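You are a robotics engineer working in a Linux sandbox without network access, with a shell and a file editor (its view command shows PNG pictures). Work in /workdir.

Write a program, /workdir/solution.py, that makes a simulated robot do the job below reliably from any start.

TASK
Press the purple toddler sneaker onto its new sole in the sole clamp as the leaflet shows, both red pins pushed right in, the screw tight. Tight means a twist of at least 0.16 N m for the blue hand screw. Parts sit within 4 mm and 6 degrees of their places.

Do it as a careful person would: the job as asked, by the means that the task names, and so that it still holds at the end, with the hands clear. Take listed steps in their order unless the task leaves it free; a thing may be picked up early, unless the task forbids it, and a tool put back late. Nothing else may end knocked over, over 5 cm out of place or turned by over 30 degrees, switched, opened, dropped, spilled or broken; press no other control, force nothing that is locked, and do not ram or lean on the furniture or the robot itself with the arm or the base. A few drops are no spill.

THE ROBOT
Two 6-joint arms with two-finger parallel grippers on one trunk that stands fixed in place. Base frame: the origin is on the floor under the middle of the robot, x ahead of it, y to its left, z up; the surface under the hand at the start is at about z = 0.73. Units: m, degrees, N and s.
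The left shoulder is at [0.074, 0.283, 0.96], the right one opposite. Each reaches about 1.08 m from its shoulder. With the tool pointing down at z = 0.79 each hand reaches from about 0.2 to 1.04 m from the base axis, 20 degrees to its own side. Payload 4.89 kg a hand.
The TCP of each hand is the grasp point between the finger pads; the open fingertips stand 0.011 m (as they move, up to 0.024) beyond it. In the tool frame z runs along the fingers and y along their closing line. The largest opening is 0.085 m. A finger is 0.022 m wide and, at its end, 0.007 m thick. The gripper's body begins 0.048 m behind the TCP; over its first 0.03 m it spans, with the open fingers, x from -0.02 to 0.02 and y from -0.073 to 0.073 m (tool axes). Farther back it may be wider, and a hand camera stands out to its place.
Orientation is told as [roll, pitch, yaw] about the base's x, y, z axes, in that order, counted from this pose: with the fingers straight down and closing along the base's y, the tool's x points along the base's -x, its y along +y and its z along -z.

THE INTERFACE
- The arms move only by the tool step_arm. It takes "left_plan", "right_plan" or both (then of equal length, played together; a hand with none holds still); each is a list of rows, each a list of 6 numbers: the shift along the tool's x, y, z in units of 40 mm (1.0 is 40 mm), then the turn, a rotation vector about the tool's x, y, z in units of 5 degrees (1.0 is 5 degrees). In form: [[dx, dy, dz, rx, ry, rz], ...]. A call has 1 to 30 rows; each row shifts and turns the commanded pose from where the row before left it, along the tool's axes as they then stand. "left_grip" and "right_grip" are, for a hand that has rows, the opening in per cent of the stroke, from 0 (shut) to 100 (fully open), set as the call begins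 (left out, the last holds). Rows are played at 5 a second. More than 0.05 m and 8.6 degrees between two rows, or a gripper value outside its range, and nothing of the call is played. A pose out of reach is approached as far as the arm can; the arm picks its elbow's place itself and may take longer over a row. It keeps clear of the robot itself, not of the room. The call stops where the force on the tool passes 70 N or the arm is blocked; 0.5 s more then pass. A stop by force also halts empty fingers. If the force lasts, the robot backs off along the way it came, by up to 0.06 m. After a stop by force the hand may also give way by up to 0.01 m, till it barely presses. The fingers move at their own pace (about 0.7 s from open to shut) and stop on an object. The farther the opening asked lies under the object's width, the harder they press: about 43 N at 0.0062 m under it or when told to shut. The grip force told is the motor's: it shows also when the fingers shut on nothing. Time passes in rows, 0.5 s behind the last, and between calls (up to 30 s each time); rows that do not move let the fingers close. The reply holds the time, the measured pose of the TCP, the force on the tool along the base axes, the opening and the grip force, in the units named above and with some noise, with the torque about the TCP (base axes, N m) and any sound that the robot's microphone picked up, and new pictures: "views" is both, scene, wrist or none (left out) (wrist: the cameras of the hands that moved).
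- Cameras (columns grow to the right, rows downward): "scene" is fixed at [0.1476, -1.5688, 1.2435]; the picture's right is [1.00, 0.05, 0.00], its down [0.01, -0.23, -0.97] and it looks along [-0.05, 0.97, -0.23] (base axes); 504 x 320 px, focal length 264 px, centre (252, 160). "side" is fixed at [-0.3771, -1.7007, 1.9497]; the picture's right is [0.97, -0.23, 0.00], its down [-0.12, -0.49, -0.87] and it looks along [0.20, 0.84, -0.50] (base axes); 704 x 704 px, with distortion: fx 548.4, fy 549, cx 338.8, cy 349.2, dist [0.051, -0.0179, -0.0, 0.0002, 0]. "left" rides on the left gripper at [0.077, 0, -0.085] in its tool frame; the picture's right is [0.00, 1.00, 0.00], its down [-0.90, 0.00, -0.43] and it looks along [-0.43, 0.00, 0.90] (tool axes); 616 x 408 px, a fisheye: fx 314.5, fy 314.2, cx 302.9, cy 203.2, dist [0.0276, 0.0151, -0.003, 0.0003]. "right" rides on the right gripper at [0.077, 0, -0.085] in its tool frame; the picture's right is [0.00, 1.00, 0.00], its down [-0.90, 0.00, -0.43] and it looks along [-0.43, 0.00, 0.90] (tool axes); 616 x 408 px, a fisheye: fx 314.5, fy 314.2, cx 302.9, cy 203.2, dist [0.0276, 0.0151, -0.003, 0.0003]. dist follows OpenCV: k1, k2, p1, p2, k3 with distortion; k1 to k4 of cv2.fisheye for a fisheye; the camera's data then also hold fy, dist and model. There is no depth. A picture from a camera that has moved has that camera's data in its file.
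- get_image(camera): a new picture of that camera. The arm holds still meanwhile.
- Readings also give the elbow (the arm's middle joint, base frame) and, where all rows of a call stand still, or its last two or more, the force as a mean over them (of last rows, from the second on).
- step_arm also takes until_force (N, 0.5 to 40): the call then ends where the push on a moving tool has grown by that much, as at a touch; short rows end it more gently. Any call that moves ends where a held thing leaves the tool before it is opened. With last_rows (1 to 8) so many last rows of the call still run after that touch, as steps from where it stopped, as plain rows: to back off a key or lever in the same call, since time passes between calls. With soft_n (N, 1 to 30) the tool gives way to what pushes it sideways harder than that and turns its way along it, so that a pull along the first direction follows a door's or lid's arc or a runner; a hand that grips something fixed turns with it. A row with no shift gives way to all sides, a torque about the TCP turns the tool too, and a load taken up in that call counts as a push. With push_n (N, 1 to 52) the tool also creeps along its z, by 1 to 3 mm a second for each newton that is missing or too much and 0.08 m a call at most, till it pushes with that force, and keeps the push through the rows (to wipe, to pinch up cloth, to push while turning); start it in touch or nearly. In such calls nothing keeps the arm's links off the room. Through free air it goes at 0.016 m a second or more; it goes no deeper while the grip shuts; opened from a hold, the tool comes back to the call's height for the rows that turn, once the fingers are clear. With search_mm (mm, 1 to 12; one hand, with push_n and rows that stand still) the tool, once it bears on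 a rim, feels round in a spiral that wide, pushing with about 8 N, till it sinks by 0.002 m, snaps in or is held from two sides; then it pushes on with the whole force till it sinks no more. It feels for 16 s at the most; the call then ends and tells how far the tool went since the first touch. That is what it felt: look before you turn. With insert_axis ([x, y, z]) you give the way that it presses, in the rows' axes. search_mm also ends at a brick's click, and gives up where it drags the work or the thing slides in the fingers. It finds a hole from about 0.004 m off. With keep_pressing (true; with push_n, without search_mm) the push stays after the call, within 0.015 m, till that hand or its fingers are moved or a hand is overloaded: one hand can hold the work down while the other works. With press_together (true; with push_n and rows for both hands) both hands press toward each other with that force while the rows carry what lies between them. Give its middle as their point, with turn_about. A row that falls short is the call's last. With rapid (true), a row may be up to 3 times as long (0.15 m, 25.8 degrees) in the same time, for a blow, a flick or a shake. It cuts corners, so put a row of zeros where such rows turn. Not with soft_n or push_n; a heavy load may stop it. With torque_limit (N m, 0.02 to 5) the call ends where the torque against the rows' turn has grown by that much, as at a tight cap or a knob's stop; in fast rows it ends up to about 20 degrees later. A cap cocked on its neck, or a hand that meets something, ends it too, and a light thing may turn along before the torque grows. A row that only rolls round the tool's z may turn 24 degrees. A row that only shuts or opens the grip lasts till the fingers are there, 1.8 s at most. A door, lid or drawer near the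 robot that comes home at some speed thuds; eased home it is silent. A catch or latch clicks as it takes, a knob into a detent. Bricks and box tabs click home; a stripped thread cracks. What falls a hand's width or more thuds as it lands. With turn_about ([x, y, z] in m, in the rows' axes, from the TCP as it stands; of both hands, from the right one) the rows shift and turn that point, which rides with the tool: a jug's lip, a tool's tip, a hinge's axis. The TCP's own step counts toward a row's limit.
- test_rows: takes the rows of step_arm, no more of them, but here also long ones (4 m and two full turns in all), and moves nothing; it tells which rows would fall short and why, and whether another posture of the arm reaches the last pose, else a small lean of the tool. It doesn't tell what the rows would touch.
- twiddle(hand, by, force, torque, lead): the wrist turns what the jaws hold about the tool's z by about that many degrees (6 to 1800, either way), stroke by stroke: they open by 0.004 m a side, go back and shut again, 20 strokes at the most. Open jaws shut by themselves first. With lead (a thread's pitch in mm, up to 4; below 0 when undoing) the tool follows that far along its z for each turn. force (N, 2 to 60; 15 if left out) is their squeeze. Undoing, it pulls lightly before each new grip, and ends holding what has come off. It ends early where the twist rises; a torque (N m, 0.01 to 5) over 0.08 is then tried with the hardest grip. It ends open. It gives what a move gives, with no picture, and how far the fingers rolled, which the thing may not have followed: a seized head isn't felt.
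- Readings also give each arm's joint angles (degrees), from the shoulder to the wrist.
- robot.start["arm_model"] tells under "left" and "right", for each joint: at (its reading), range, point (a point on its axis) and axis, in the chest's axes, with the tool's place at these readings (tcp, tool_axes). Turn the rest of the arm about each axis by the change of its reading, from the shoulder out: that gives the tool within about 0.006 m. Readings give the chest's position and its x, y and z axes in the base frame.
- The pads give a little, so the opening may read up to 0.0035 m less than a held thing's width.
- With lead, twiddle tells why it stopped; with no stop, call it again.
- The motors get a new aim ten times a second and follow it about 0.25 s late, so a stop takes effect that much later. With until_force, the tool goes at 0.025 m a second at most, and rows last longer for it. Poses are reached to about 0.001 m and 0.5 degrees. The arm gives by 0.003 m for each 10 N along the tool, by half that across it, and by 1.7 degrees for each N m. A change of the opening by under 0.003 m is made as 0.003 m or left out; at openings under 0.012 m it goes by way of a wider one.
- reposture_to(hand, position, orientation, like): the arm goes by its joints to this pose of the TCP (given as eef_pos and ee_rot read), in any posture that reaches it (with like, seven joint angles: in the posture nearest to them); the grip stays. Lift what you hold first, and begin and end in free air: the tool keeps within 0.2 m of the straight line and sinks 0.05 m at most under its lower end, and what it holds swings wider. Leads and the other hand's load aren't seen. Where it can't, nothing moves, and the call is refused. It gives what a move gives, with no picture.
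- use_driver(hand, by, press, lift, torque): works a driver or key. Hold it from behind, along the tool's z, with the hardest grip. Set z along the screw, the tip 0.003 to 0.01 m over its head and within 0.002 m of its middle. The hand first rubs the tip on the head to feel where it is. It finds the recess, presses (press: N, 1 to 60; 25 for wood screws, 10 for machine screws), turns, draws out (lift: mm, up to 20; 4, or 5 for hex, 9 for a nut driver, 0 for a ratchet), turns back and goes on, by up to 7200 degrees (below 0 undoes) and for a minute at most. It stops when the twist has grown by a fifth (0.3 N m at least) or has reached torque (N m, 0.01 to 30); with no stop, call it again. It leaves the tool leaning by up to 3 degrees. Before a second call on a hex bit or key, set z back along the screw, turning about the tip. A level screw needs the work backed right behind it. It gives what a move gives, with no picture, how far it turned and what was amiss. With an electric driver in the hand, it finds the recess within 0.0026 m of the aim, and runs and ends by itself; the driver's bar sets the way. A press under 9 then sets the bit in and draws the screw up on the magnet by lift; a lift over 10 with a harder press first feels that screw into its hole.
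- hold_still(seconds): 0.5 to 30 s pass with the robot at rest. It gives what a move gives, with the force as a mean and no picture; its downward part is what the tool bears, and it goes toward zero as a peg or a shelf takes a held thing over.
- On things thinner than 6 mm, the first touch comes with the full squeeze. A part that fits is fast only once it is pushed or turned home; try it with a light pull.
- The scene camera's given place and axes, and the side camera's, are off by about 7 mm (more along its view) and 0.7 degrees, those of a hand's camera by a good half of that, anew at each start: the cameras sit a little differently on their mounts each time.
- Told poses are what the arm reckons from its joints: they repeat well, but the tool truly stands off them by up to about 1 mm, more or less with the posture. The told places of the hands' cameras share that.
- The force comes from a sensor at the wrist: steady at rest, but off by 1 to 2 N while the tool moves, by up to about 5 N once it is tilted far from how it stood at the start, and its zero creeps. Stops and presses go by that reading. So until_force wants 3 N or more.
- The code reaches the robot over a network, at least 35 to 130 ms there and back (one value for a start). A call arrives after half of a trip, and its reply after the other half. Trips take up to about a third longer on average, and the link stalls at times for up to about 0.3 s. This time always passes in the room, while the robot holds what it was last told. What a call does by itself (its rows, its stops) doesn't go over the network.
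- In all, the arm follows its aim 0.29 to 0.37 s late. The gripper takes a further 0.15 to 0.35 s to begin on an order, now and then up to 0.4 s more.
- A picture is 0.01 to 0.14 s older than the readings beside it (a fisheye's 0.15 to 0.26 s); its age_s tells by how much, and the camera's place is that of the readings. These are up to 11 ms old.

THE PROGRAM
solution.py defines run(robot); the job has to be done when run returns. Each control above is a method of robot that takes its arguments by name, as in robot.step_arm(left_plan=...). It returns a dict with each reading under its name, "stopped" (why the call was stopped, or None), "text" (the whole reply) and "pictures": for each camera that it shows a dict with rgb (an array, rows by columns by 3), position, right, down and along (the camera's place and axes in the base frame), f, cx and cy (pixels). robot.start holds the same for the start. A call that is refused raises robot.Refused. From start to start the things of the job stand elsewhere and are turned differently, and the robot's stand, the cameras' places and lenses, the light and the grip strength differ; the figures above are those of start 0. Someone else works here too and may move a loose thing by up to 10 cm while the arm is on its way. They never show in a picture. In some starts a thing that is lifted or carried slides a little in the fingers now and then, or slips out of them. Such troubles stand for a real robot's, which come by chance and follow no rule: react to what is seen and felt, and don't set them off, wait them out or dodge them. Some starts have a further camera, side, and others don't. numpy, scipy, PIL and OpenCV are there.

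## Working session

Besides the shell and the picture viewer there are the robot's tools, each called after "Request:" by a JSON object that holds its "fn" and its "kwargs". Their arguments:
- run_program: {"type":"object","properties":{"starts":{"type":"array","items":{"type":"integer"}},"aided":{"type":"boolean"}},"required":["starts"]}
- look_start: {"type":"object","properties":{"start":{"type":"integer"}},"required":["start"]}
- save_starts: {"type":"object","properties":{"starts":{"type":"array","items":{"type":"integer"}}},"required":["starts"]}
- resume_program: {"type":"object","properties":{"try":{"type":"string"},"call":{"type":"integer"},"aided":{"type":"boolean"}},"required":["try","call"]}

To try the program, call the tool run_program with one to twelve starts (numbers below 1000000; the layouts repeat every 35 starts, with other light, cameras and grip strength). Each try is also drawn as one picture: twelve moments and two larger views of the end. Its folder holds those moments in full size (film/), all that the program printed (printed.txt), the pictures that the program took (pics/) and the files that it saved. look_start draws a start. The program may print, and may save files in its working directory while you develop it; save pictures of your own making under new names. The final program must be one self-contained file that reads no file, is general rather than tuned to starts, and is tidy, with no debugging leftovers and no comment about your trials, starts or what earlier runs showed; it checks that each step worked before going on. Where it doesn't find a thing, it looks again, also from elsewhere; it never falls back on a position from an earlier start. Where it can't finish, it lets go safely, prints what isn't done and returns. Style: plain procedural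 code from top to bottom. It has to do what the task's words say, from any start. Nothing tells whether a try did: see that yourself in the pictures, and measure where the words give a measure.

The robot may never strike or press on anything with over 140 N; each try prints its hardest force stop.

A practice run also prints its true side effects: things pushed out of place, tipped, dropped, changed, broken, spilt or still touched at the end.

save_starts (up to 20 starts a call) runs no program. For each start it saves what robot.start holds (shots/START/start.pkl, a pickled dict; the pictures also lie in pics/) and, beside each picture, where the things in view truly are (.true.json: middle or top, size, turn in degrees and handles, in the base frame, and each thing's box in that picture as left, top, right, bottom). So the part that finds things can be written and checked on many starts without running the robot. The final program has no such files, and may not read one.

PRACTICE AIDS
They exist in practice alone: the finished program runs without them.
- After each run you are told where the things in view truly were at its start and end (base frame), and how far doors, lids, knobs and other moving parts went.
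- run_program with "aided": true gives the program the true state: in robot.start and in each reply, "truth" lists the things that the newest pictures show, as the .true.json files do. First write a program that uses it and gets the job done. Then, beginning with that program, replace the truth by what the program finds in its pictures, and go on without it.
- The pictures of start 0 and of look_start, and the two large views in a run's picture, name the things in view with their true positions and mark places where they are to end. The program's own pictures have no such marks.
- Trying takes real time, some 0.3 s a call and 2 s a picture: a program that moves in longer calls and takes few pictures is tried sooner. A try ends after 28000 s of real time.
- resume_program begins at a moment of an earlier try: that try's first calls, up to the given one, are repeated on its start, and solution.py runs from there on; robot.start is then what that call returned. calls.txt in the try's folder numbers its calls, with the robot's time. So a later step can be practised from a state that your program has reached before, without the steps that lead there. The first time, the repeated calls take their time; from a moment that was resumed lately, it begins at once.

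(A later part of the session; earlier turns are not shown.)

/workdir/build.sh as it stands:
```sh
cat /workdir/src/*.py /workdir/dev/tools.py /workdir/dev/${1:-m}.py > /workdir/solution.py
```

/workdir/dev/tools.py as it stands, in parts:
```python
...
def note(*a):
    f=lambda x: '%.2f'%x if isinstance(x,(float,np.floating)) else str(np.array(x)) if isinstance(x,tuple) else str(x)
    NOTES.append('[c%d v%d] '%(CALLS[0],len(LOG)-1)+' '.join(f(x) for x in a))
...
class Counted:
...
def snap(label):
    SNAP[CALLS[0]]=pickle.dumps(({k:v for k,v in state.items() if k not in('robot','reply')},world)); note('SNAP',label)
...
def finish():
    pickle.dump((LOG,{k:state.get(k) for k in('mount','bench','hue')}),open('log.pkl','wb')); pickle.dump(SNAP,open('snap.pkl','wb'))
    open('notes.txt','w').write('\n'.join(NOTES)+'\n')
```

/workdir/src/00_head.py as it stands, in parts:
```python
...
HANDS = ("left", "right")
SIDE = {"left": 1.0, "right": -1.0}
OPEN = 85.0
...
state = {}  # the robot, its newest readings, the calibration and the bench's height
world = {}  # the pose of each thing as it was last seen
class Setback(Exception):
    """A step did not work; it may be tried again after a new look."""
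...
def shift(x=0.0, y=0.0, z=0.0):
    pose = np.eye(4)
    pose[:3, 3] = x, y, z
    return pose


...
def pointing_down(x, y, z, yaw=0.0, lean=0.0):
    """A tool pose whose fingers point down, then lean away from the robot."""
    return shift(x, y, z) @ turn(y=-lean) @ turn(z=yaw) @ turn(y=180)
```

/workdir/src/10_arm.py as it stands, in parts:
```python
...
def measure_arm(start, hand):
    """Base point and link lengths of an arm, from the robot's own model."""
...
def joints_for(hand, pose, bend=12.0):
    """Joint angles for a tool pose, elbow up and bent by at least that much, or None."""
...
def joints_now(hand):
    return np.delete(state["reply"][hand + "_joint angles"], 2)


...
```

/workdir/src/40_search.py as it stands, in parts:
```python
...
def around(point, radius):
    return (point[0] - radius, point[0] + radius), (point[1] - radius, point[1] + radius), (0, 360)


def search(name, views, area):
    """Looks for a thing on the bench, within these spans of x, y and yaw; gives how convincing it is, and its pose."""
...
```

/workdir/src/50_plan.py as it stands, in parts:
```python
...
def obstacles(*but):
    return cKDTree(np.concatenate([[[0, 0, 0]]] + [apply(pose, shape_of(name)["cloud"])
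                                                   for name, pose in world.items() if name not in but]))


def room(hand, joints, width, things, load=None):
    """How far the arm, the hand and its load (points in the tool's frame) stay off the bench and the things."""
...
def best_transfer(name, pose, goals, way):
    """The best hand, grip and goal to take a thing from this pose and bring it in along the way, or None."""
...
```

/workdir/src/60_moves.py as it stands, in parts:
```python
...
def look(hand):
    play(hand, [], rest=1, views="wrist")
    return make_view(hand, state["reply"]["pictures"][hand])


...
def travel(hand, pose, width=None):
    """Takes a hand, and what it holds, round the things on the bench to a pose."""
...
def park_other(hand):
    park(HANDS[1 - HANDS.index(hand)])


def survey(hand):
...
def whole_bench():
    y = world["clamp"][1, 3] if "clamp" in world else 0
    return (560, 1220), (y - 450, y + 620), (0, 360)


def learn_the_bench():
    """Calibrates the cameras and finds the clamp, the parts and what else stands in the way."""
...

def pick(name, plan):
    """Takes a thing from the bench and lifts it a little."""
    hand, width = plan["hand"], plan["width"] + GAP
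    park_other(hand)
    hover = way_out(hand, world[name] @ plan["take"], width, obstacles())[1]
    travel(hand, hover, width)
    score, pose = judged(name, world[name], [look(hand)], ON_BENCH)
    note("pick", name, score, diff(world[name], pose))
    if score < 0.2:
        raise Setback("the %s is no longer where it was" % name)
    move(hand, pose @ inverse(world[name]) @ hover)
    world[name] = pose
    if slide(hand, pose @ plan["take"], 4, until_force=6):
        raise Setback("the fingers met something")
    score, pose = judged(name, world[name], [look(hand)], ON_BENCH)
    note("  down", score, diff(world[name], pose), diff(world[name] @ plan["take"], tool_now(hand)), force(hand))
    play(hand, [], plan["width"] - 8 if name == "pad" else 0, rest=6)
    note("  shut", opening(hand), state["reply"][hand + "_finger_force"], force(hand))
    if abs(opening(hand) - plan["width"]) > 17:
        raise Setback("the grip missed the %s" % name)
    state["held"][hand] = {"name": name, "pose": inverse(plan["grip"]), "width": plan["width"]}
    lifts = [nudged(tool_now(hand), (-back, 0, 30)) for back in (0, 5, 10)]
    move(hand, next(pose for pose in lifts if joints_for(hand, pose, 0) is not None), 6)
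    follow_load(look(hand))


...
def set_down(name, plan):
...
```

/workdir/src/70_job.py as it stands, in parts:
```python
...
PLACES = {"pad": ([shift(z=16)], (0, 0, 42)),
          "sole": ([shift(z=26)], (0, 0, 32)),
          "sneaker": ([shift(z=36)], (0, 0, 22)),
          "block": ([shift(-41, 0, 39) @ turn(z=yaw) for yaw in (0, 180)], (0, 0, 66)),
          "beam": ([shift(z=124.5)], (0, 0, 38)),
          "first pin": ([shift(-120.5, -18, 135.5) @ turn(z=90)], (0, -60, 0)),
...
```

```bash
cd /workdir && python - <<'E'
p='/workdir/src/60_moves.py'; s=open(p).read()
s=s.replace('''def pick(name, plan):''','''def views_of(point):
    """Pictures of a place from three sides."""
    hand, views = HANDS[int(point[1] < 0)], []
    park_other(hand)
    for yaw in sorted((-100, 0, 100), reverse=bool(SIDE[hand] * joints_now(hand)[5] > 0)):
        poses = [pointing_down(*point[:2], state["bench"], yaw, lean) @ shift(0, 0, -distance)
                 for lean in (0, 15, 30, 45) for distance in (220, 180, 280)]
        for pose in [pose for pose in poses if room(hand, joints_for(hand, pose), OPEN, obstacles()) > 20][:1]:
            travel(hand, pose, OPEN)
            views.append(look(hand))
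    return views


def find(name):
    """Looks for a thing round the place where it was last seen, then all over the bench."""
    last, score = world.pop(name, None), 0.0
    if last is not None:
        score, pose = search(name, views_of(last[:3, 3]), around(last[:3, 3], 180))
    if score < 0.25:
        score, pose = search(name, survey("right") + survey("left"), whole_bench())
    note("find", name, score)
    if score < 0.22:
        raise Setback("the %s was not found" % name)
    world[name] = pose


def pick(name, plan):''')
open(p,'w').write(s)
E
cat > dev/m.py <<'E'
def run(robot):
    robot=Counted(robot)
    state.update({"robot": robot, "reply": robot.start, "bench": 730.0, "held": {}, "failed grips": [],
                  "arm": {hand: measure_arm(robot.start, hand) for hand in HANDS}, "mount": {hand: np.eye(4) for hand in HANDS}})
    try:
        learn_the_bench()
        for name in list(PLACES)[:5]:
            snap(name)
            goals,way=PLACES[name]
            for k in range(3):
                plan=best_transfer(name,world[name],[world['clamp']@g for g in goals],world['clamp'][:3,:3]@way)
                try: pick(name,plan); break
                except Setback as e: note(e); find(name)
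            set_down(name,plan)
        snap('end')
    except Exception as e:
        import traceback; note(traceback.format_exc())
    finish()
E
sh build.sh
```

```text
(no output)
```

Request:
{"fn": "run_program", "kwargs": {"starts": [10], "aided": true}}

```text
start 10: the program ran to its end; ended at 255 s after 99 calls; force stops 0; side effects: none; picture: runs/010_start10/film.png
truly, at the start (base frame, m): shaped foam pad middle [0.746, 0.384, 0.735], turned -179.0 degrees; small white sole middle [0.825, 0.232, 0.735], turned 22.0 degrees; purple toddler sneaker middle [0.795, -0.219, 0.758], turned 0.0 degrees; wooden pressing block middle [0.636, -0.279, 0.765], turned -68.0 degrees; cross beam middle [0.77, -0.029, 0.745], turned -94.0 degrees; red lock pin middle [0.653, 0.159, 0.739], turned -122.0 degrees; red lock pin middle [0.653, -0.106, 0.739], turned -14.0 degrees; blue hand screw middle [0.808, -0.382, 0.742], turned 117.0 degrees; small polishing brush middle [0.74, 0.465, 0.741], turned 0.0 degrees
truly, at the end (base frame, m): shaped foam pad middle [0.861, -0.019, 0.751], turned -91.0 degrees; small white sole middle [0.86, -0.02, 0.761], turned -90.0 degrees; purple toddler sneaker middle [0.765, -0.305, 0.758], turned 4.0 degrees; wooden pressing block middle [0.636, -0.279, 0.765], turned -68.0 degrees; cross beam middle [0.77, -0.029, 0.745], turned -94.0 degrees; red lock pin middle [0.653, 0.159, 0.739], turned -122.0 degrees; red lock pin middle [0.653, -0.106, 0.739], turned -14.0 degrees; blue hand screw middle [0.808, -0.382, 0.742], turned 117.0 degrees; left cream footbed middle [0.875, -0.51, 0.734], turned 0.0 degrees; small polishing brush middle [0.74, 0.465, 0.741], turned 0.0 degrees; blue kit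 box inner wall middle [0.653, 0.7, 0.731], turned to 0.0 degrees (shut 90.0, open 0.0); left cork midsole middle [0.875, -0.608, 0.736], turned 0.0 degrees; pink flower strap middle [1.035, -0.525, 0.755], turned 0.0 degrees; blue kit box right side middle [0.793, 0.581, 0.731], turned to 0.0 degrees (shut 90.0, open 0.0)
truly, parts that move: blue kit box right front ear turns from 90 (shut) to 0 (open) degrees: -0 at the start, -0 to -0 on the way, -0 at the end; blue kit box inner wall turns from 90 (shut) to 0 (open) degrees: 0 at the start, 0 to 0 on the way, 0 at the end; blue kit box wall top turns from 90 (shut) to 0 (open) degrees: -0 at the start, -0 to -0 on the way, -0 at the end; blue kit box front wall turns from 90 (shut) to 0 (open) degrees: -0 at the start, -0 to -0 on the way, -0 at the end; blue kit box right side turns from 90 (shut) to 0 (open) degrees: 0 at the start, 0 to 0 on the way, 0 at the end; blue kit box right back ear turns from 90 (shut) to 0 (open) degrees: 0 at the start, 0 to 0 on the way, 0 at the end; blue kit box right lid wing turns from 90 (shut) to 0 (open) degrees: 0 at the start, 0 to 0 on the way, 0 at the end; blue kit box back wall turns from 90 (shut) to 0 (open) degrees: -0 at the start, -0 to -0 on the way, -0 at the end
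```

```bash
cd /workdir && cat runs/010_start10/notes.txt
```

```text
[c32 v13] SNAP pad
[c34 v14] pick pad 0.49 [-0.01 -0.21  0.    0.    0.   -0.16]
[c37 v15]   down 0.40 [-0.16 -0.47  0.    0.    0.   -0.04] [ 0.09  0.62  1.42 -0.2  -0.1  -0.22] [-1.02 -0.54 -0.01]
[c38 v15]   shut 44.70 7.00 [-1.46 -0.64  1.67]
[c40 v16]   load 0.53 [0.94 0.88] [-0.04 -0.44  0.09  0.35  0.14  0.97] 44.40
[c42 v17]   load 0.55 [0.93 0.9 ] [-0.7  -0.03  0.36 -0.61 -0.3  -0.12] 44.40
[c42 v17]   clamp 0.53 [ 0.1  -0.52 -0.46 -0.01  0.01 -0.05]
[c44 v18]   load 0.56 [0.93 0.9 ] [ 0.32 -0.04  0.36 -0.44 -0.08  0.02] 44.40
[c44 v18]   clamp 0.52 [ 0.22 -0.57 -0.25 -0.01  0.01 -0.06]
[c47 v18]   placed stopped in row 6 (left hand): the force on the tool changed by as much as was asked; the commanded pose now lies on the row's line, as far along as the tool got [0.04 0.23 1.14] [-0.6 -0.7  0.4]
[c48 v19]   load 0.57 [0.93 0.9 ] [-0.25 -0.37 -0.12  0.03 -0.45 -0.29] 44.40
[c48 v19]   clamp 0.47 [ 0.05 -0.62 -0.35 -0.01  0.02 -0.08]
[c51 v20]   after 0.67 [ 0.05 -0.62  0.07  0.25 -0.08 -0.63]
[c51 v20] SNAP sole
[c54 v21] pick sole 0.37 [-0.42 -0.72  0.    0.    0.    0.05]
[c57 v22]   down 0.54 [-0.05 -0.01  0.    0.    0.   -0.13] [ 0.27  0.03 -0.28 -0.   -0.1  -0.2 ] [-0.63 -1.24  0.46]
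[c58 v22]   shut 50.40 24.00 [-0.95 -1.24  0.78]
[c60 v23]   load 0.54 [0.96 0.9 ] [-0.67 -0.03 -3.65  0.01  1.07  0.29] 50.40
[c64 v24]   load 0.56 [0.96 0.9 ] [-0.5  -0.36  0.32 -0.14  0.01 -0.09] 50.40
[c64 v24]   clamp 0.46 [ 0.18 -0.72 -0.4  -0.01  0.   -0.08]
[c66 v25]   load 0.56 [0.96 0.9 ] [ 0.2   0.22  0.33 -0.04 -0.03 -0.01] 50.40
[c66 v25]   clamp 0.51 [ 0.15 -0.49 -0.28 -0.01  0.01 -0.08]
[c69 v25]   placed stopped in row 11 (left hand): the force on the tool changed by as much as was asked; the commanded pose now lies on the row's line, as far along as the tool got [-0.31  0.06 -2.31] [-0.6 -0.9 -0.2]
[c70 v26]   load 0.58 [0.97 0.9 ] [-0.09  0.1  -0.04 -0.37  1.16 -0.1 ] 50.40
[c70 v26]   clamp 0.47 [-0.32 -0.49 -0.29  0.    0.01 -0.04]
[c73 v27]   after 0.69 [ 0.3  -0.84  0.13 -0.12 -0.11 -0.33]
[c73 v27] SNAP sneaker
[c77 v28] pick sneaker 0.00 [-2.01  2.9   0.    0.    0.   -6.02]
[c77 v28] the sneaker is no longer where it was
[c83 v31] find sneaker 0.37
[c85 v32] pick sneaker 0.18 [-0.33  0.18  0.    0.    0.   -0.18]
[c85 v32] the sneaker is no longer where it was
[c91 v35] find sneaker 0.31
[c93 v36] pick sneaker 0.18 [-0.28 -0.07  0.    0.    0.   -0.03]
[c93 v36] the sneaker is no longer where it was
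[c99 v39] find sneaker 0.34
[c99 v39] Traceback (most recent call last):
  File "solution.py", line 1078, in run
    set_down(name,plan)
    ~~~~~~~~^^^^^^^^^^^
  File "solution.py", line 1009, in set_down
    travel(hand, nudged(plan["goal"], way) @ inverse(state["held"][hand]["pose"]))
                                                     ~~~~~~~~~~~~~^^^^^^
KeyError: 'right'
```

```bash
cd /workdir && ls && wc -l src/*.py dev/*.py && cat src/00_head.py src/05_shapes.py
```

```text
build.sh
dev
mont.py
pics
runs
shots
solution.py
src
start0
v
   84 src/00_head.py
  112 src/05_shapes.py
  103 src/10_arm.py
   90 src/20_camera.py
  156 src/30_fit.py
  146 src/40_search.py
  162 src/50_plan.py
  168 src/60_moves.py
   13 src/70_job.py
   43 dev/ba0.py
   66 dev/base0.py
   85 dev/env.py
   10 dev/kin0.py
   18 dev/m.py
   13 dev/plan_all.py
   44 dev/refine.py
    4 dev/see.py
   30 dev/tools.py
   61 dev/util.py
 1408 total
"""Presses the sneaker onto its sole: pad, sole, sneaker, block, beam, two pins, hand screw.

Lengths are in millimetres and angles in degrees; a pose is a 4 x 4 matrix in the base frame.
"""
import itertools

import cv2
import numpy as np
from scipy.interpolate import CubicSpline
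from scipy.optimize import least_squares
from scipy.spatial import cKDTree
from scipy.spatial.transform import Rotation

HANDS = ("left", "right")
SIDE = {"left": 1.0, "right": -1.0}
OPEN = 85.0
GAP = 12.0  # how much wider than a thing the fingers open

state = {}  # the robot, its newest readings, the calibration and the bench's height
world = {}  # the pose of each thing as it was last seen


class Setback(Exception):
    """A step did not work; it may be tried again after a new look."""


# ---------------------------------------------------------------- poses

def shift(x=0.0, y=0.0, z=0.0):
    pose = np.eye(4)
    pose[:3, 3] = x, y, z
    return pose


def turn(x=0.0, y=0.0, z=0.0):
    pose = np.eye(4)
    pose[:3, :3] = cv2.Rodrigues(np.radians([float(x), float(y), float(z)]))[0]
    return pose


def inverse(pose):
    out = np.eye(4)
    out[:3, :3] = pose[:3, :3].T
    out[:3, 3] = -pose[:3, 3] @ pose[:3, :3]
    return out


def apply(pose, points):
    return np.asarray(points, float) @ pose[:3, :3].T + pose[:3, 3]


def rotvec(pose):
    return Rotation.from_matrix(pose[:3, :3]).as_rotvec(degrees=True)


def length(vectors):
    return np.linalg.norm(vectors, axis=-1)


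def unit(vectors):
    return vectors / (length(vectors)[..., None] + 1e-12)


def nudged(pose, move, spin=(0, 0, 0)):
    """The pose shifted along the base's axes and turned about them at its own origin."""
    out = turn(*spin) @ pose
    out[:3, 3] = pose[:3, 3] + move
    return out


def apart(a, b):
    """Distance and angle between two poses."""
    return length(a[:3, 3] - b[:3, 3]), length(rotvec(inverse(a) @ b))


def between(a, b, share):
    return nudged(a, share * (b[:3, 3] - a[:3, 3]), share * rotvec(b @ inverse(a)))


def pointing_down(x, y, z, yaw=0.0, lean=0.0):
    """A tool pose whose fingers point down, then lean away from the robot."""
    return shift(x, y, z) @ turn(y=-lean) @ turn(z=yaw) @ turn(y=180)


# ---------------------------------------------------------------- the shapes of things

def loft(rings, colour="grey", hollow=False):
    """A closed body through rings of points: its triangles, and points along its edges and on its skin.

    A hollow body is a mark on another one: it has edges but hides nothing.
    """
    rings = np.array(rings, float)
    grid = np.concatenate([0 * rings[:1] + rings[0].mean(0), rings, 0 * rings[:1] + rings[-1].mean(0)])
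    a, b, c, d = grid[:-1], np.roll(grid, -1, 1)[:-1], np.roll(grid, -1, 1)[1:], grid[1:]
    area = np.cross(c - a, d - b) / 2
    normal = unit(area) * np.sign((area * a).sum())
    start, end, one, other = (np.concatenate([around, along]).reshape(-1, 3) for around, along in (
        (a[1:], a[1:-1]), (b[1:], d[1:-1]), (normal[:-1], np.roll(normal, 1, 1)[1:-1]), (normal[1:], normal[1:-1])))
    gone = np.r_[0, np.cumsum(length(end - start))]
    share, edge = np.modf(np.interp(np.arange(0.7, gone[-1] - 0.1, 1.5), gone, np.arange(len(gone))))
    edge = edge.astype(int)
    covered = np.cumsum(length(area))
    face = np.searchsorted(covered, np.arange(0, 0 if hollow else covered[-1], max(12, covered[-1] / 6000)))
    s, t = np.random.default_rng(0).random((2, len(face), 1))
    a, b, c, d, normal = (part.reshape(-1, 3) for part in (a, b, c, d, normal))
    triangles = np.concatenate([np.stack([a, b, c], 1), np.stack([a, c, d], 1)])
    solid = (length(np.cross(triangles[:, 1] - triangles[:, 0], triangles[:, 2] - triangles[:, 0])) > 0.01) & (not hollow)
    return {"triangles": triangles[solid], "edge": start[edge] + share[:, None] * (end - start)[edge],
            "along": unit(end - start)[edge], "sides": np.stack([one, other], 1)[edge],
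            "skin": (1 - t) * (a[face] + s * (b - a)[face]) + t * (d[face] + s * (c - d)[face]),
            "normal": normal[face], "colour": np.array([colour] * len(face), str)}


def prism(outline, low, high, colour="grey", pose=np.eye(4), hollow=False):
    return loft([apply(pose, [(x, y, z) for x, y in outline]) for z in (low, high)], colour, hollow)


def box(x, y, z, colour="grey"):
    return prism([(x[0], y[0]), (x[1], y[0]), (x[1], y[1]), (x[0], y[1])], *z, colour)


def circle(radius, x=0.0, y=0.0, count=16):
    angles = np.linspace(0, 2 * np.pi, count, endpoint=False)
    return np.c_[x + radius * np.cos(angles), y + radius * np.sin(angles)]


def turned(profile, colour="grey", pose=np.eye(4)):
    return loft([apply(pose, [(x, y, z) for x, y in circle(radius, count=12)]) for z, radius in profile], colour)


def mark(outline, z, pose=np.eye(4)):
    return prism(outline, z, z + 0.02, pose=pose, hollow=True)


def joined(*bodies):
    shape = {key: np.concatenate([body[key] for body in bodies]) for key in bodies[0]}
    points = np.concatenate([shape["edge"], shape["skin"]])
    shape["cloud"] = points[np.unique(np.round(points / 4), axis=0, return_index=True)[1]]
    return shape


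def footprint(inset=0.0):
    """The outline that pad and sole share, toe along x."""
    corners = np.array(FOOTPRINT + FOOTPRINT[:1])
    curve = CubicSpline(np.r_[0, np.cumsum(length(np.diff(corners, axis=0)))], corners, bc_type="periodic")
    steps = np.linspace(0, curve.x[-1], 72, endpoint=False)
    return curve(steps) + inset * unit(curve(steps, 1))[:, ::-1] * [1, -1]


def sneaker_section(x, middle, half, arch, top):
    angles = np.linspace(0, np.arcsin(min(top / arch, 0.99)), 7)
    side = [(half * np.cos(angle), arch * np.sin(angle)) for angle in angles]
    return [(x, middle + y, z) for y, z in side] + [(x, middle - y, z) for y, z in side[::-1]]


def clamp_post(end):
    x = (109.7 * end, 131.1 * end)
    cheek = [(12.6, 124.5), (18, 124.5), (18, 146.2), (19.5, 151.6), (15.8, 153.2), (12.6, 145.4)]
    return [box(x, (-18, 18), (16, 124.5)), box((131.7 * end, 136.1 * end), (-17.7, 17.7), (16, 139.7)),
            *(prism([(y * side, z) for y, z in cheek], *x, pose=turn(z=90) @ turn(x=90)) for side in (-1, 1)),
            *(mark(circle(3.5), 18, shift(120.6 * end, 0, 135.5) @ turn(x=90 * side)) for side in (-1, 1))]


FOOTPRINT = [(-89.2, 0), (-86, 12), (-78, 21), (-66, 25.5), (-50, 25.2), (-30, 23.5), (-12, 22.6), (0, 25), (18, 30.5),
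             (40, 33.7), (60, 30.5), (78.6, 20.4), (88.4, 4), (82, -11), (69, -22), (54.4, -29.2), (36, -32.2), (14, -31),
             (-5.6, -28.2), (-25.6, -27), (-48, -25.8), (-65, -25), (-78.3, -21), (-86.2, -11.8)]
SNEAKER = [(-88, 0, 4, 30, 30), (-84, -0.3, 14.5, 57, 55), (-78, -0.3, 21.7, 73, 55), (-70, 0, 24.5, 83, 52),
           (-60, 0, 25, 89, 45.5), (-45, -1, 25, 94, 41.5), (-30, -2.3, 25, 91, 44), (-15, -3, 24.7, 79, 50),
           (0, -2.6, 26.2, 69, 56), (15, -1.5, 30, 52, 50), (30, -0.4, 32, 47, 45.5), (45, 0.2, 32, 37, 35.5),
           (60, 1, 29, 33, 32), (72, 2, 22.7, 30, 30), (80, 2.8, 16.5, 25, 25), (85, 3.8, 9.5, 20, 20),
           (88, 3.6, 2, 12, 12)]
SCREW = [(-65.3, 4.5), (-44.5, 4.5), (-44.5, 5.4), (-24.3, 5.4), (-24.3, 11), (-19.3, 11), (-19.3, 7.2), (-7, 7.2)]
PEGS = [(-63, 30), (-63, -29), (37, 38), (37, -37), (-93, 0), (93, 4)]
STADIUM = [(x + 12.6 * np.sign(x), y) for x, y in circle(13.4, count=48)[1::2]]
SHAPES = {
    "clamp": joined(box((-141.7, 141.7), (-51.7, 51.7), (1, 15.4)), *clamp_post(1), *clamp_post(-1),
                    mark(footprint(1.1), 16.7), mark(footprint(-1.5), 16.7),
                    *(turned([(16, 2.5), (39, 2.5), (44, 1.2)], pose=shift(*peg)) for peg in PEGS)),
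    "stand": joined(box((-29.7, 29.7), (-19.7, 19.7), (0, 43.5), "wood"), mark(circle(7.25), 43.5)),
    "leaflet": joined(prism([(-96, 0), (-94, 0), (40, 265), (38, 265)], -210, 210, pose=turn(z=90) @ turn(x=90)),
                      box((-210, 210), (-94, 96), (0, 2))),
    "brush": joined(box((-42, 42), (-13, 13), (11, 21), "wood"), box((-38, 38), (-11, 11), (0, 11))),
    "pad": joined(prism(footprint(0.1), 0.7, 9.9, "tan")),
    "sole": joined(prism(footprint(), 0.3, 9.8, "yellow"), mark(footprint(3.2), 9.8)),
    "sneaker": joined(loft([sneaker_section(*row) for row in SNEAKER], "purple")),
    "block": joined(prism(STADIUM, 1.2, 68.8, "wood")),
    "beam": joined(box((-131, 131), (-12, 12), (0.4, 21.9)),
                   prism(circle(12.4, count=6), 22, 31, "yellow", shift(-41) @ turn(z=30)), mark(circle(6, -41), 31),
                   *(mark(circle(3.6), 12, shift(120.3 * end, 0, 11) @ turn(x=90 * side))
                     for end in (-1, 1) for side in (-1, 1))),
    "pin": joined(box((-17.7, -0.3), (-13.5, 13.5), (-8.2, 8.2), "red"),
                  turned([(0, 2.9), (42.3, 2.9), (46.8, 1.8)], pose=turn(y=90))),
    "screw": joined(box((-6.7, 6.7), (-27.2, 27.2), (-6.8, 6.8), "blue"), turned(SCREW)),
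}
```

```bash
cd /workdir && cat src/10_arm.py src/20_camera.py src/30_fit.py
```

```text
# ---------------------------------------------------------------- the arms

def measure_arm(start, hand):
    """Base point and link lengths of an arm, from the robot's own model."""
    model = start["arm_model"][hand]
    point, axis = 1000 * np.array(model["point"]), np.array(model["axis"])
    return {"base": point[0] + 1000 * np.array(start["chest position"]),
            "upper": length(np.cross(point[3] - point[1], axis[1])),
            "fore": length(np.cross(point[4] - point[3], axis[1])),
            "offset": (point[5] - point[0]) @ axis[1],
            "wrist": abs((point[6] - point[5]) @ axis[5]),
            "tool": abs((1000 * np.array(model["tcp"]) - point[5]) @ axis[6])}


def joints_for(hand, pose, bend=12.0):
    """Joint angles for a tool pose, elbow up and bent by at least that much, or None."""
    arm, sign = state["arm"][hand], -SIDE[hand]
    wrist = pose[:3, 3] - arm["tool"] * pose[:3, 2] - arm["base"]
    radius = np.hypot(wrist[0], wrist[1])
    if radius < 330:
        return None
    pan = np.arctan2(wrist[1], wrist[0]) - np.arcsin(arm["offset"] / radius)
    ahead, left = np.array([np.cos(pan), np.sin(pan), 0]), np.array([-np.sin(pan), np.cos(pan), 0])
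    link = unit(np.array([0, 0, pose[:3, 2] @ ahead]) - pose[2, 2] * ahead)
    end = wrist - arm["wrist"] * link
    cosine = ((end @ ahead) ** 2 + end[2] ** 2 - arm["upper"] ** 2 - arm["fore"] ** 2) / (2 * arm["upper"] * arm["fore"])
    if abs(cosine) > 1:
        return None
    elbow = np.arccos(cosine)
    lift = np.arctan2(end @ ahead, end[2]) - np.arctan2(arm["fore"] * np.sin(elbow), arm["upper"] + arm["fore"] * cosine)
    joints = np.degrees([sign * pan, lift, elbow, lift + elbow + np.arctan2(link[2], link @ ahead),
                         np.arccos(np.clip(sign * pose[:3, 2] @ left, -1, 1)),
                         sign * np.arctan2(link @ pose[:3, 1], -link @ pose[:3, 0])])
    inside = (joints > [-60, -40, bend, 10, 28, -174]) & (joints < [70, 105, 150, 255, 152, 174])
    return joints if inside.all() else None


def links_at(hand, joints):
    """The tool's pose, and the elbow and the three wrist joints as points."""
    arm, sign = state["arm"][hand], -SIDE[hand]
    elbow = shift(*arm["base"]) @ turn(z=sign * joints[0]) @ turn(y=joints[1]) @ shift(z=arm["upper"])
    first = elbow @ turn(y=joints[2]) @ shift(z=arm["fore"])
    second = first @ shift(y=arm["offset"]) @ turn(y=-joints[3])
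    third = second @ shift(x=arm["wrist"]) @ turn(x=sign * (90 - joints[4]))
    tool = third @ turn(y=180) @ turn(z=sign * joints[5]) @ shift(z=arm["tool"])
    return tool, np.array([pose[:3, 3] for pose in (elbow, first, second, third)])


def joints_now(hand):
    return np.delete(state["reply"][hand + "_joint angles"], 2)


def tool_now(hand):
    pose = shift(*1000 * np.array(state["reply"][hand + "_eef_pos"]))
    pose[:3, :3] = Rotation.from_euler("xyz", state["reply"][hand + "_ee_rot"], degrees=True).as_matrix()
    return pose @ turn(y=180)


def opening(hand):
    return 1000 * state["reply"][hand + "_gripper_width"]


def force(hand):
    reply = state["reply"]
    return np.array(reply.get(hand + "_mean force", reply[hand + "_ft_force"]))


def play(hand, poses, width=None, rest=0, **options):
    """Takes the tool through these poses, one row each, and then rests for some rows."""
    rows, last = [], tool_now(hand)
    for pose in poses:
        step = inverse(last) @ pose
        rows.append(np.r_[step[:3, 3] / 40, rotvec(step) / 5].tolist())
        last = pose
    rows += [[0.0] * 6] * rest
    if width is not None:
        options[hand + "_grip"] = float(np.clip(100 * width / OPEN, 0, 100))
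    for first in range(0, len(rows), 30):
        state["reply"] = state["robot"].step_arm(**{hand + "_plan": rows[first:first + 30]}, **options)
        if state["reply"]["stopped"]:
            break
    return state["reply"]["stopped"]


def straight(a, b, pace):
    """Poses on the straight way from a to b, at most that many millimetres apart."""
    distance, angle = apart(a, b)
    count = int(max(distance / pace, angle / min(pace, 7.0))) + 1
    return [between(a, b, (i + 1) / count) for i in range(count)]


def swing(hand, stops, pace):
    """Poses on the way through these joint angles, with a soft start and end."""
    dense = [links_at(hand, a + (b - a) * share)[0]
             for a, b in zip(stops, stops[1:]) for share in np.linspace(0, 1, int(abs(b - a).max() * 4) + 2)]
    steps = np.array([apart(a, b) for a, b in zip(dense, dense[1:])])
    gone = np.r_[0, np.cumsum(np.maximum(steps[:, 0] / pace, steps[:, 1] / 7.5))]
    count = int(gone[-1]) + 3
    speed = np.minimum(1, np.minimum(np.arange(1, count + 1), np.arange(count, 0, -1)) / 3)
    marks = np.searchsorted(gone, gone[-1] * np.cumsum(speed) / speed.sum() - 1e-9)
    return [dense[i] for i in marks]


# ---------------------------------------------------------------- the hand cameras

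def make_view(hand, picture):
    """A picture with all that is known about the hand that took it."""
    told = shift(*1000 * np.array(picture["position"]))
    told[:3, :3] = Rotation.from_matrix(np.array([picture[k] for k in ("right", "down", "along")]).T).as_matrix()
    return {"hand": hand, "told": told, "tool": tool_now(hand), "width": opening(hand), "rgb": picture["rgb"],
            "smooth": cv2.GaussianBlur(picture["rgb"].astype(np.float32), (0, 0), 0.7),
            "focal": np.array([picture["f"], picture.get("fy", picture["f"])]),
            "centre": np.array([picture["cx"], picture["cy"]]), "dist": np.array(picture["dist"])[:4]}


def camera(view):
    return view["told"] @ state["mount"][view["hand"]]


def lens_scale(view, angle):
    return np.polyval([*view["dist"][::-1], 1.0], angle * angle)


def project(view, points):
    """Pixels at which points of the base frame appear."""
    local = apply(inverse(camera(view)), points)
    radius = np.hypot(local[..., 0], local[..., 1]) + 1e-9
    angle = np.arctan2(radius, local[..., 2])
    return view["centre"] + view["focal"] * local[..., :2] * (angle * lens_scale(view, angle) / radius)[..., None]


def rays(view, pixels):
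    """Directions, in the camera's axes, in which pixels look."""
    flat = (pixels - view["centre"]) / view["focal"]
    angle = radius = length(flat)
    for _ in range(8):
        angle = radius / lens_scale(view, angle)
    return np.concatenate([unit(flat) * np.sin(angle)[..., None], np.cos(angle)[..., None]], axis=-1)


def sample(image, pixels):
    """The image at a two-dimensional array of pixels."""
    return cv2.remap(image, pixels.astype(np.float32), None, cv2.INTER_LINEAR, borderMode=cv2.BORDER_REPLICATE)


def match_features(views):
    """Pairs of rays that seem to meet: the indices of the two views and a direction in each."""
    finder, matcher = cv2.SIFT_create(nfeatures=1500, contrastThreshold=0.01), cv2.BFMatcher()
    found, pairs = [], []
    for view in views:
        free = cv2.erode(free_pixels(view), np.ones((15, 15), np.uint8))
        points, looks = finder.detectAndCompute(cv2.cvtColor(view["rgb"], cv2.COLOR_RGB2GRAY), free)
        found.append((rays(view, np.array([point.pt for point in points]).reshape(-1, 2) - 0.25), looks))
    for i, j in itertools.combinations(range(len(views)), 2):
        if min(len(found[i][0]), len(found[j][0])) > 1:
            pairs += [(i, j, found[i][0][best.queryIdx], found[j][0][best.trainIdx])
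                      for best, other in matcher.knnMatch(found[i][1], found[j][1], k=2)
                      if best.distance < 0.75 * other.distance]
    return [np.array(column) for column in zip(*pairs)]


def cross_rays(cameras, pairs):
    """By how many pixels each pair of rays misses, and where they come nearest."""
    first, second = cameras[pairs[0]], cameras[pairs[1]]
    a, b = np.einsum("nij,nj->ni", first[:, :3, :3], pairs[2]), np.einsum("nij,nj->ni", second[:, :3, :3], pairs[3])
    base, normal = second[:, :3, 3] - first[:, :3, 3], np.cross(a, b)
    miss = 300 * (normal * base).sum(1) / (np.hypot(length(np.cross(base, a)), length(np.cross(base, b))) + 1e-9)
    depth = (np.cross(base, b) * normal).sum(1) / ((normal * normal).sum(1) + 1e-12)
    return miss, first[:, :3, 3] + a * depth[:, None]


def mounted(errors, views):
    for hand, error in zip(HANDS, errors.reshape(2, 6)):
        state["mount"][hand] = shift(*error[:3]) @ turn(*error[3:] / 5)
    return np.array([camera(view) for view in views])


def calibrate(views):
    """Finds how the cameras sit on their mounts, and the height of the bench, from what several views share."""
    pairs, errors = match_features(views), np.zeros(12)
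    for limit in (20, 6, 1.5):
        miss, points = cross_rays(mounted(errors, views), pairs)
        good = (abs(miss) < limit) & (abs(points[:, 2] - state["bench"] - 100) < 170)
        if good.sum() < 100:
            raise Setback("the cameras could not be calibrated")
        kept = [column[good] for column in pairs]
        errors = least_squares(lambda e: np.r_[cross_rays(mounted(e, views), kept)[0], e / 20], errors,
                               loss="cauchy", f_scale=limit / 4).x
    heights = cross_rays(mounted(errors, views), kept)[1][:, 2]
    for band in (12, 5, 2.5, 1.5, 1.5):
        state["bench"] = float(np.median(heights[abs(heights - state["bench"]) < band]))


# ---------------------------------------------------------------- fitting shapes to pictures

def kind_of(name):
    return name.split()[-1]


def shape_of(name):
    return SHAPES[kind_of(name)]


def creases(shape):
    return (shape["sides"][:, 0] * shape["sides"][:, 1]).sum(1) < 0.6


def finger_reach(width):
    """How far the fingertips stand beyond the TCP."""
    return np.sqrt(57.0 ** 2 - (width / 2 - 5) ** 2) - 32.6


def hand_boxes(width):
    """Boxes, as low and high corners in the tool's frame, that hold the hand at this opening."""
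    tip, half = finger_reach(width), width / 2
    finger = np.array([[(-11, half, tip - 38), (11, half + 7.5, tip)],
                       [(-11, half, tip - 45), (11, half + 14, tip - 6)],
                       [(-19, half, -70), (19, half + 32, tip - 38)]])
    body = np.array([[(-20, -66, -100), (20, 66, -48)], [(-32, -42, -100), (32, 42, -62)],
                     [(-57, -20, -130), (0, 20, -82)], [(64, -15, -118), (101, 15, -79)], [(0, -10, -130), (80, 10, -100)]])
    return np.concatenate([finger, np.sort(finger * [1, -1, 1], axis=1), body])


def behind_fingers(view, points):
    """Which of these points the hand hides from its own camera."""
    back = inverse(view["tool"])
    eye, boxes = apply(back, camera(view)[:3, 3]), hand_boxes(view["width"])[:8] + [[-1.5] * 3, [1.5] * 3]
    ends = (boxes - eye)[:, :, None] / (apply(back, points) - eye + 1e-9)
    enter, leave = ends.min(1).max(-1), ends.max(1).min(-1)
    return ((enter < leave) & (enter < 1) & (leave > 0)).any(0)


def free_pixels(view):
    """One where the picture shows the room; zero on the hand and along the picture's rim."""
    if "free" not in view:
        rows, columns = view["rgb"].shape[:2]
        pixels = np.stack(np.meshgrid(np.arange(2, columns, 4), np.arange(2, rows, 4)), -1)
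        hidden = behind_fingers(view, apply(camera(view), 500 * rays(view, pixels.reshape(-1, 2))))
        view["free"] = np.pad(cv2.resize(np.uint8(~hidden).reshape(pixels.shape[:2]), (columns - 2, rows - 2)), 1)
    return view["free"]


def in_sight(view, points, scene):
    """Which points lie in the picture, hidden neither by the hand nor by a thing of the scene."""
    pixels, eye = project(view, points), camera(view)[:3, 3]
    seen = ((pixels > 3) & (pixels < np.array(view["rgb"].shape[1::-1]) - 4)).all(1) & ~behind_fingers(view, points)
    sights = (points - eye - 1.5 * unit(points - eye)).astype(np.float32)
    for name, pose in scene.items():
        corners = apply(pose, shape_of(name)["triangles"]) - eye
        middle = (corners.min((0, 1)) + corners.max((0, 1))) / 2
        near = np.flatnonzero(seen & (length(np.cross(unit(sights), middle)) < length(corners - middle).max()))
        if len(near):
            walls = np.cross(np.roll(corners, -1, 1), np.roll(corners, -2, 1))
            walls /= (walls[:, 0] * corners[:, 0]).sum(1)[:, None, None] + 1e-9
            a, b, c = walls.transpose(1, 0, 2).astype(np.float32) @ sights[near].T
            seen[near] = ~((a > 0) & (b > 0) & (c > 0) & (a + b + c > 1)).any(0)
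    return seen


def visible_edges(view, name, pose, most=300):
    """Points of the thing's outline and creases that the view shows, and the way each edge runs."""
    shape = shape_of(name)
    sight = unit(apply(inverse(pose), camera(view)[:3, 3]) - shape["edge"])
    facing = np.einsum("nij,nj->ni", shape["sides"], sight) > 0
    across = length(np.cross(sight, shape["along"]))
    chosen = np.flatnonzero(facing.any(1) & (creases(shape) | ~facing.all(1)) & (across > np.arange(len(across)) * 0.618 % 1))
    chosen = chosen[np.unique(np.linspace(0, len(chosen) - 1, min(most, len(chosen))).astype(int))]
    lifted = apply(pose, shape["edge"][chosen] + 0.3 * unit(shape["sides"][chosen].sum(1)))
    chosen = chosen[in_sight(view, lifted, {**world, name: pose})]
    return apply(pose, shape["edge"][chosen]), shape["along"][chosen] @ pose[:3, :3].T


def contrast(change, colour):
    """The size of a change of colour; a change of hue counts more than one of brightness, as a shadow makes."""
    brightness = (change * unit(colour)).sum(-1)
    return np.sqrt(np.maximum(12 * (change * change).sum(-1) - 11 * brightness * brightness, 0))


def edges_near(view, points, along, span):
    """Looks across each edge point for the four best edges: the way across, and their offsets and weights."""
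    pixels = project(view, points)
    tangent = unit(project(view, points + 0.1 * along) - pixels)
    normal, offsets = tangent[:, ::-1] * [1, -1], np.arange(-span - 2, span + 3)
    line = pixels[:, None] + offsets[:, None] * normal[:, None]
    before, on, after = (sample(view["smooth"], line + step * tangent[:, None]) for step in (-1.5, 0, 1.5))
    colour = (before + on + after) / 3
    across, lengthwise = contrast(np.gradient(colour, axis=1), colour), contrast((after - before) / 3, colour)
    strength = across / (length(cv2.blur(colour, (7, 1))) + 40)
    weight = np.maximum(0, strength - 0.01) / (strength + 0.03) * across ** 2 / (across ** 2 + 2 * lengthwise ** 2 + 1e-6)
    left, peak, right = across[:, 1:-3], across[:, 2:-2], across[:, 3:-1]
    weight = weight[:, 2:-2] * ((peak > left) & (peak >= right))
    place = offsets[2:-2] + np.clip((right - left) / (2 * abs(2 * peak - left - right) + 1e-6), -0.5, 0.5)
    best = np.argsort(-weight, axis=1)[:, :4]
    return normal, np.take_along_axis(place, best, 1), np.take_along_axis(weight, best, 1)


def edge_equations(name, pose, views, frame, spread):
    """How each edge point moves across its edge with each freedom of the pose, and the edges found near it."""
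    parts = []
    for view in views:
        points, along = visible_edges(view, name, pose, max(200, 700 // len(views)))
        if len(points) > 4:
            axes = frame[:3, :3].T[:, None]
            moves = np.concatenate([axes + 0 * points, np.radians(np.cross(axes, points - frame[:3, 3]))])
            flow = (project(view, points + 0.01 * moves) - project(view, points)) * 100 * spread[:, None, None]
            normal, place, weight = edges_near(view, points, along, int(np.clip(1.5 * length(flow).max(0).mean() + 3, 4, 45)))
            parts.append(((flow * normal).sum(-1).T, place, weight))
    return [np.concatenate(column) for column in zip(*parts)]


def rough_step(slope, place, weight):
    """Tries many changes of the pose, ever nearer to the best ones."""
    chance, offsets = np.random.default_rng(0), np.arange(-60, 60.1, 0.5)
    best, size = np.zeros((1, 6)), length(slope).mean()
    for scatter in (0.9, 0.35, 0.15, 0.06):
        blur = max(0.8, 0.3 * scatter * size)
        table = (weight[..., None] / (1 + ((place[..., None] - offsets) / blur) ** 2)).max(1)
        tries = np.concatenate([best, np.resize(best, (500, 6)) + scatter * chance.standard_normal((500, 6))])
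        columns = np.clip(2 * tries @ slope.T + 120.5, 0, len(offsets) - 1).astype(int)
        best = tries[np.argsort(-table[np.arange(len(table)), columns].sum(1))[:25]]
    return best[0]


def fit(name, pose, views, spread, frame=None):
    """Moves a thing till its edges lie on those of the pictures; gives its pose and how well they agree.

    spread tells how far it may be off along and about the frame's axes, by default the base's, in its middle.
    """
    if frame is None:
        frame = shift(*apply(pose, shape_of(name)["cloud"].mean(0)))
    spread, gone, agreement = np.array(spread, float), np.zeros(6), 0.0
    for share in (1.0, 0.3, 0.1):
        equations = edge_equations(name, pose, views, frame, share * spread)
        if not equations:
            return pose, 0.0
        slope, place, weight = equations
        step = rough_step(slope, place, weight) if share > 0.2 else np.zeros(6)
        for blur in np.linspace(2.0, 1.0, 10):
            pull = weight / (1 + ((place - (slope @ step)[:, None]) / (1.5 * blur)) ** 2) ** 2
            nearest = np.take_along_axis(place, pull.argmax(1)[:, None], 1)[:, 0]
            weighted = slope.T * pull.max(1)
            step = np.linalg.solve(weighted @ slope + 6 * share ** 2 * np.eye(6), weighted @ nearest - 6 * share * gone)
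        gone += share * step
        change = share * step * spread
        pose = frame @ shift(*change[:3]) @ turn(*change[3:]) @ inverse(frame) @ pose
        agreement = pull.max(1).sum() / (len(pull) + 10)
    return pose, agreement
```

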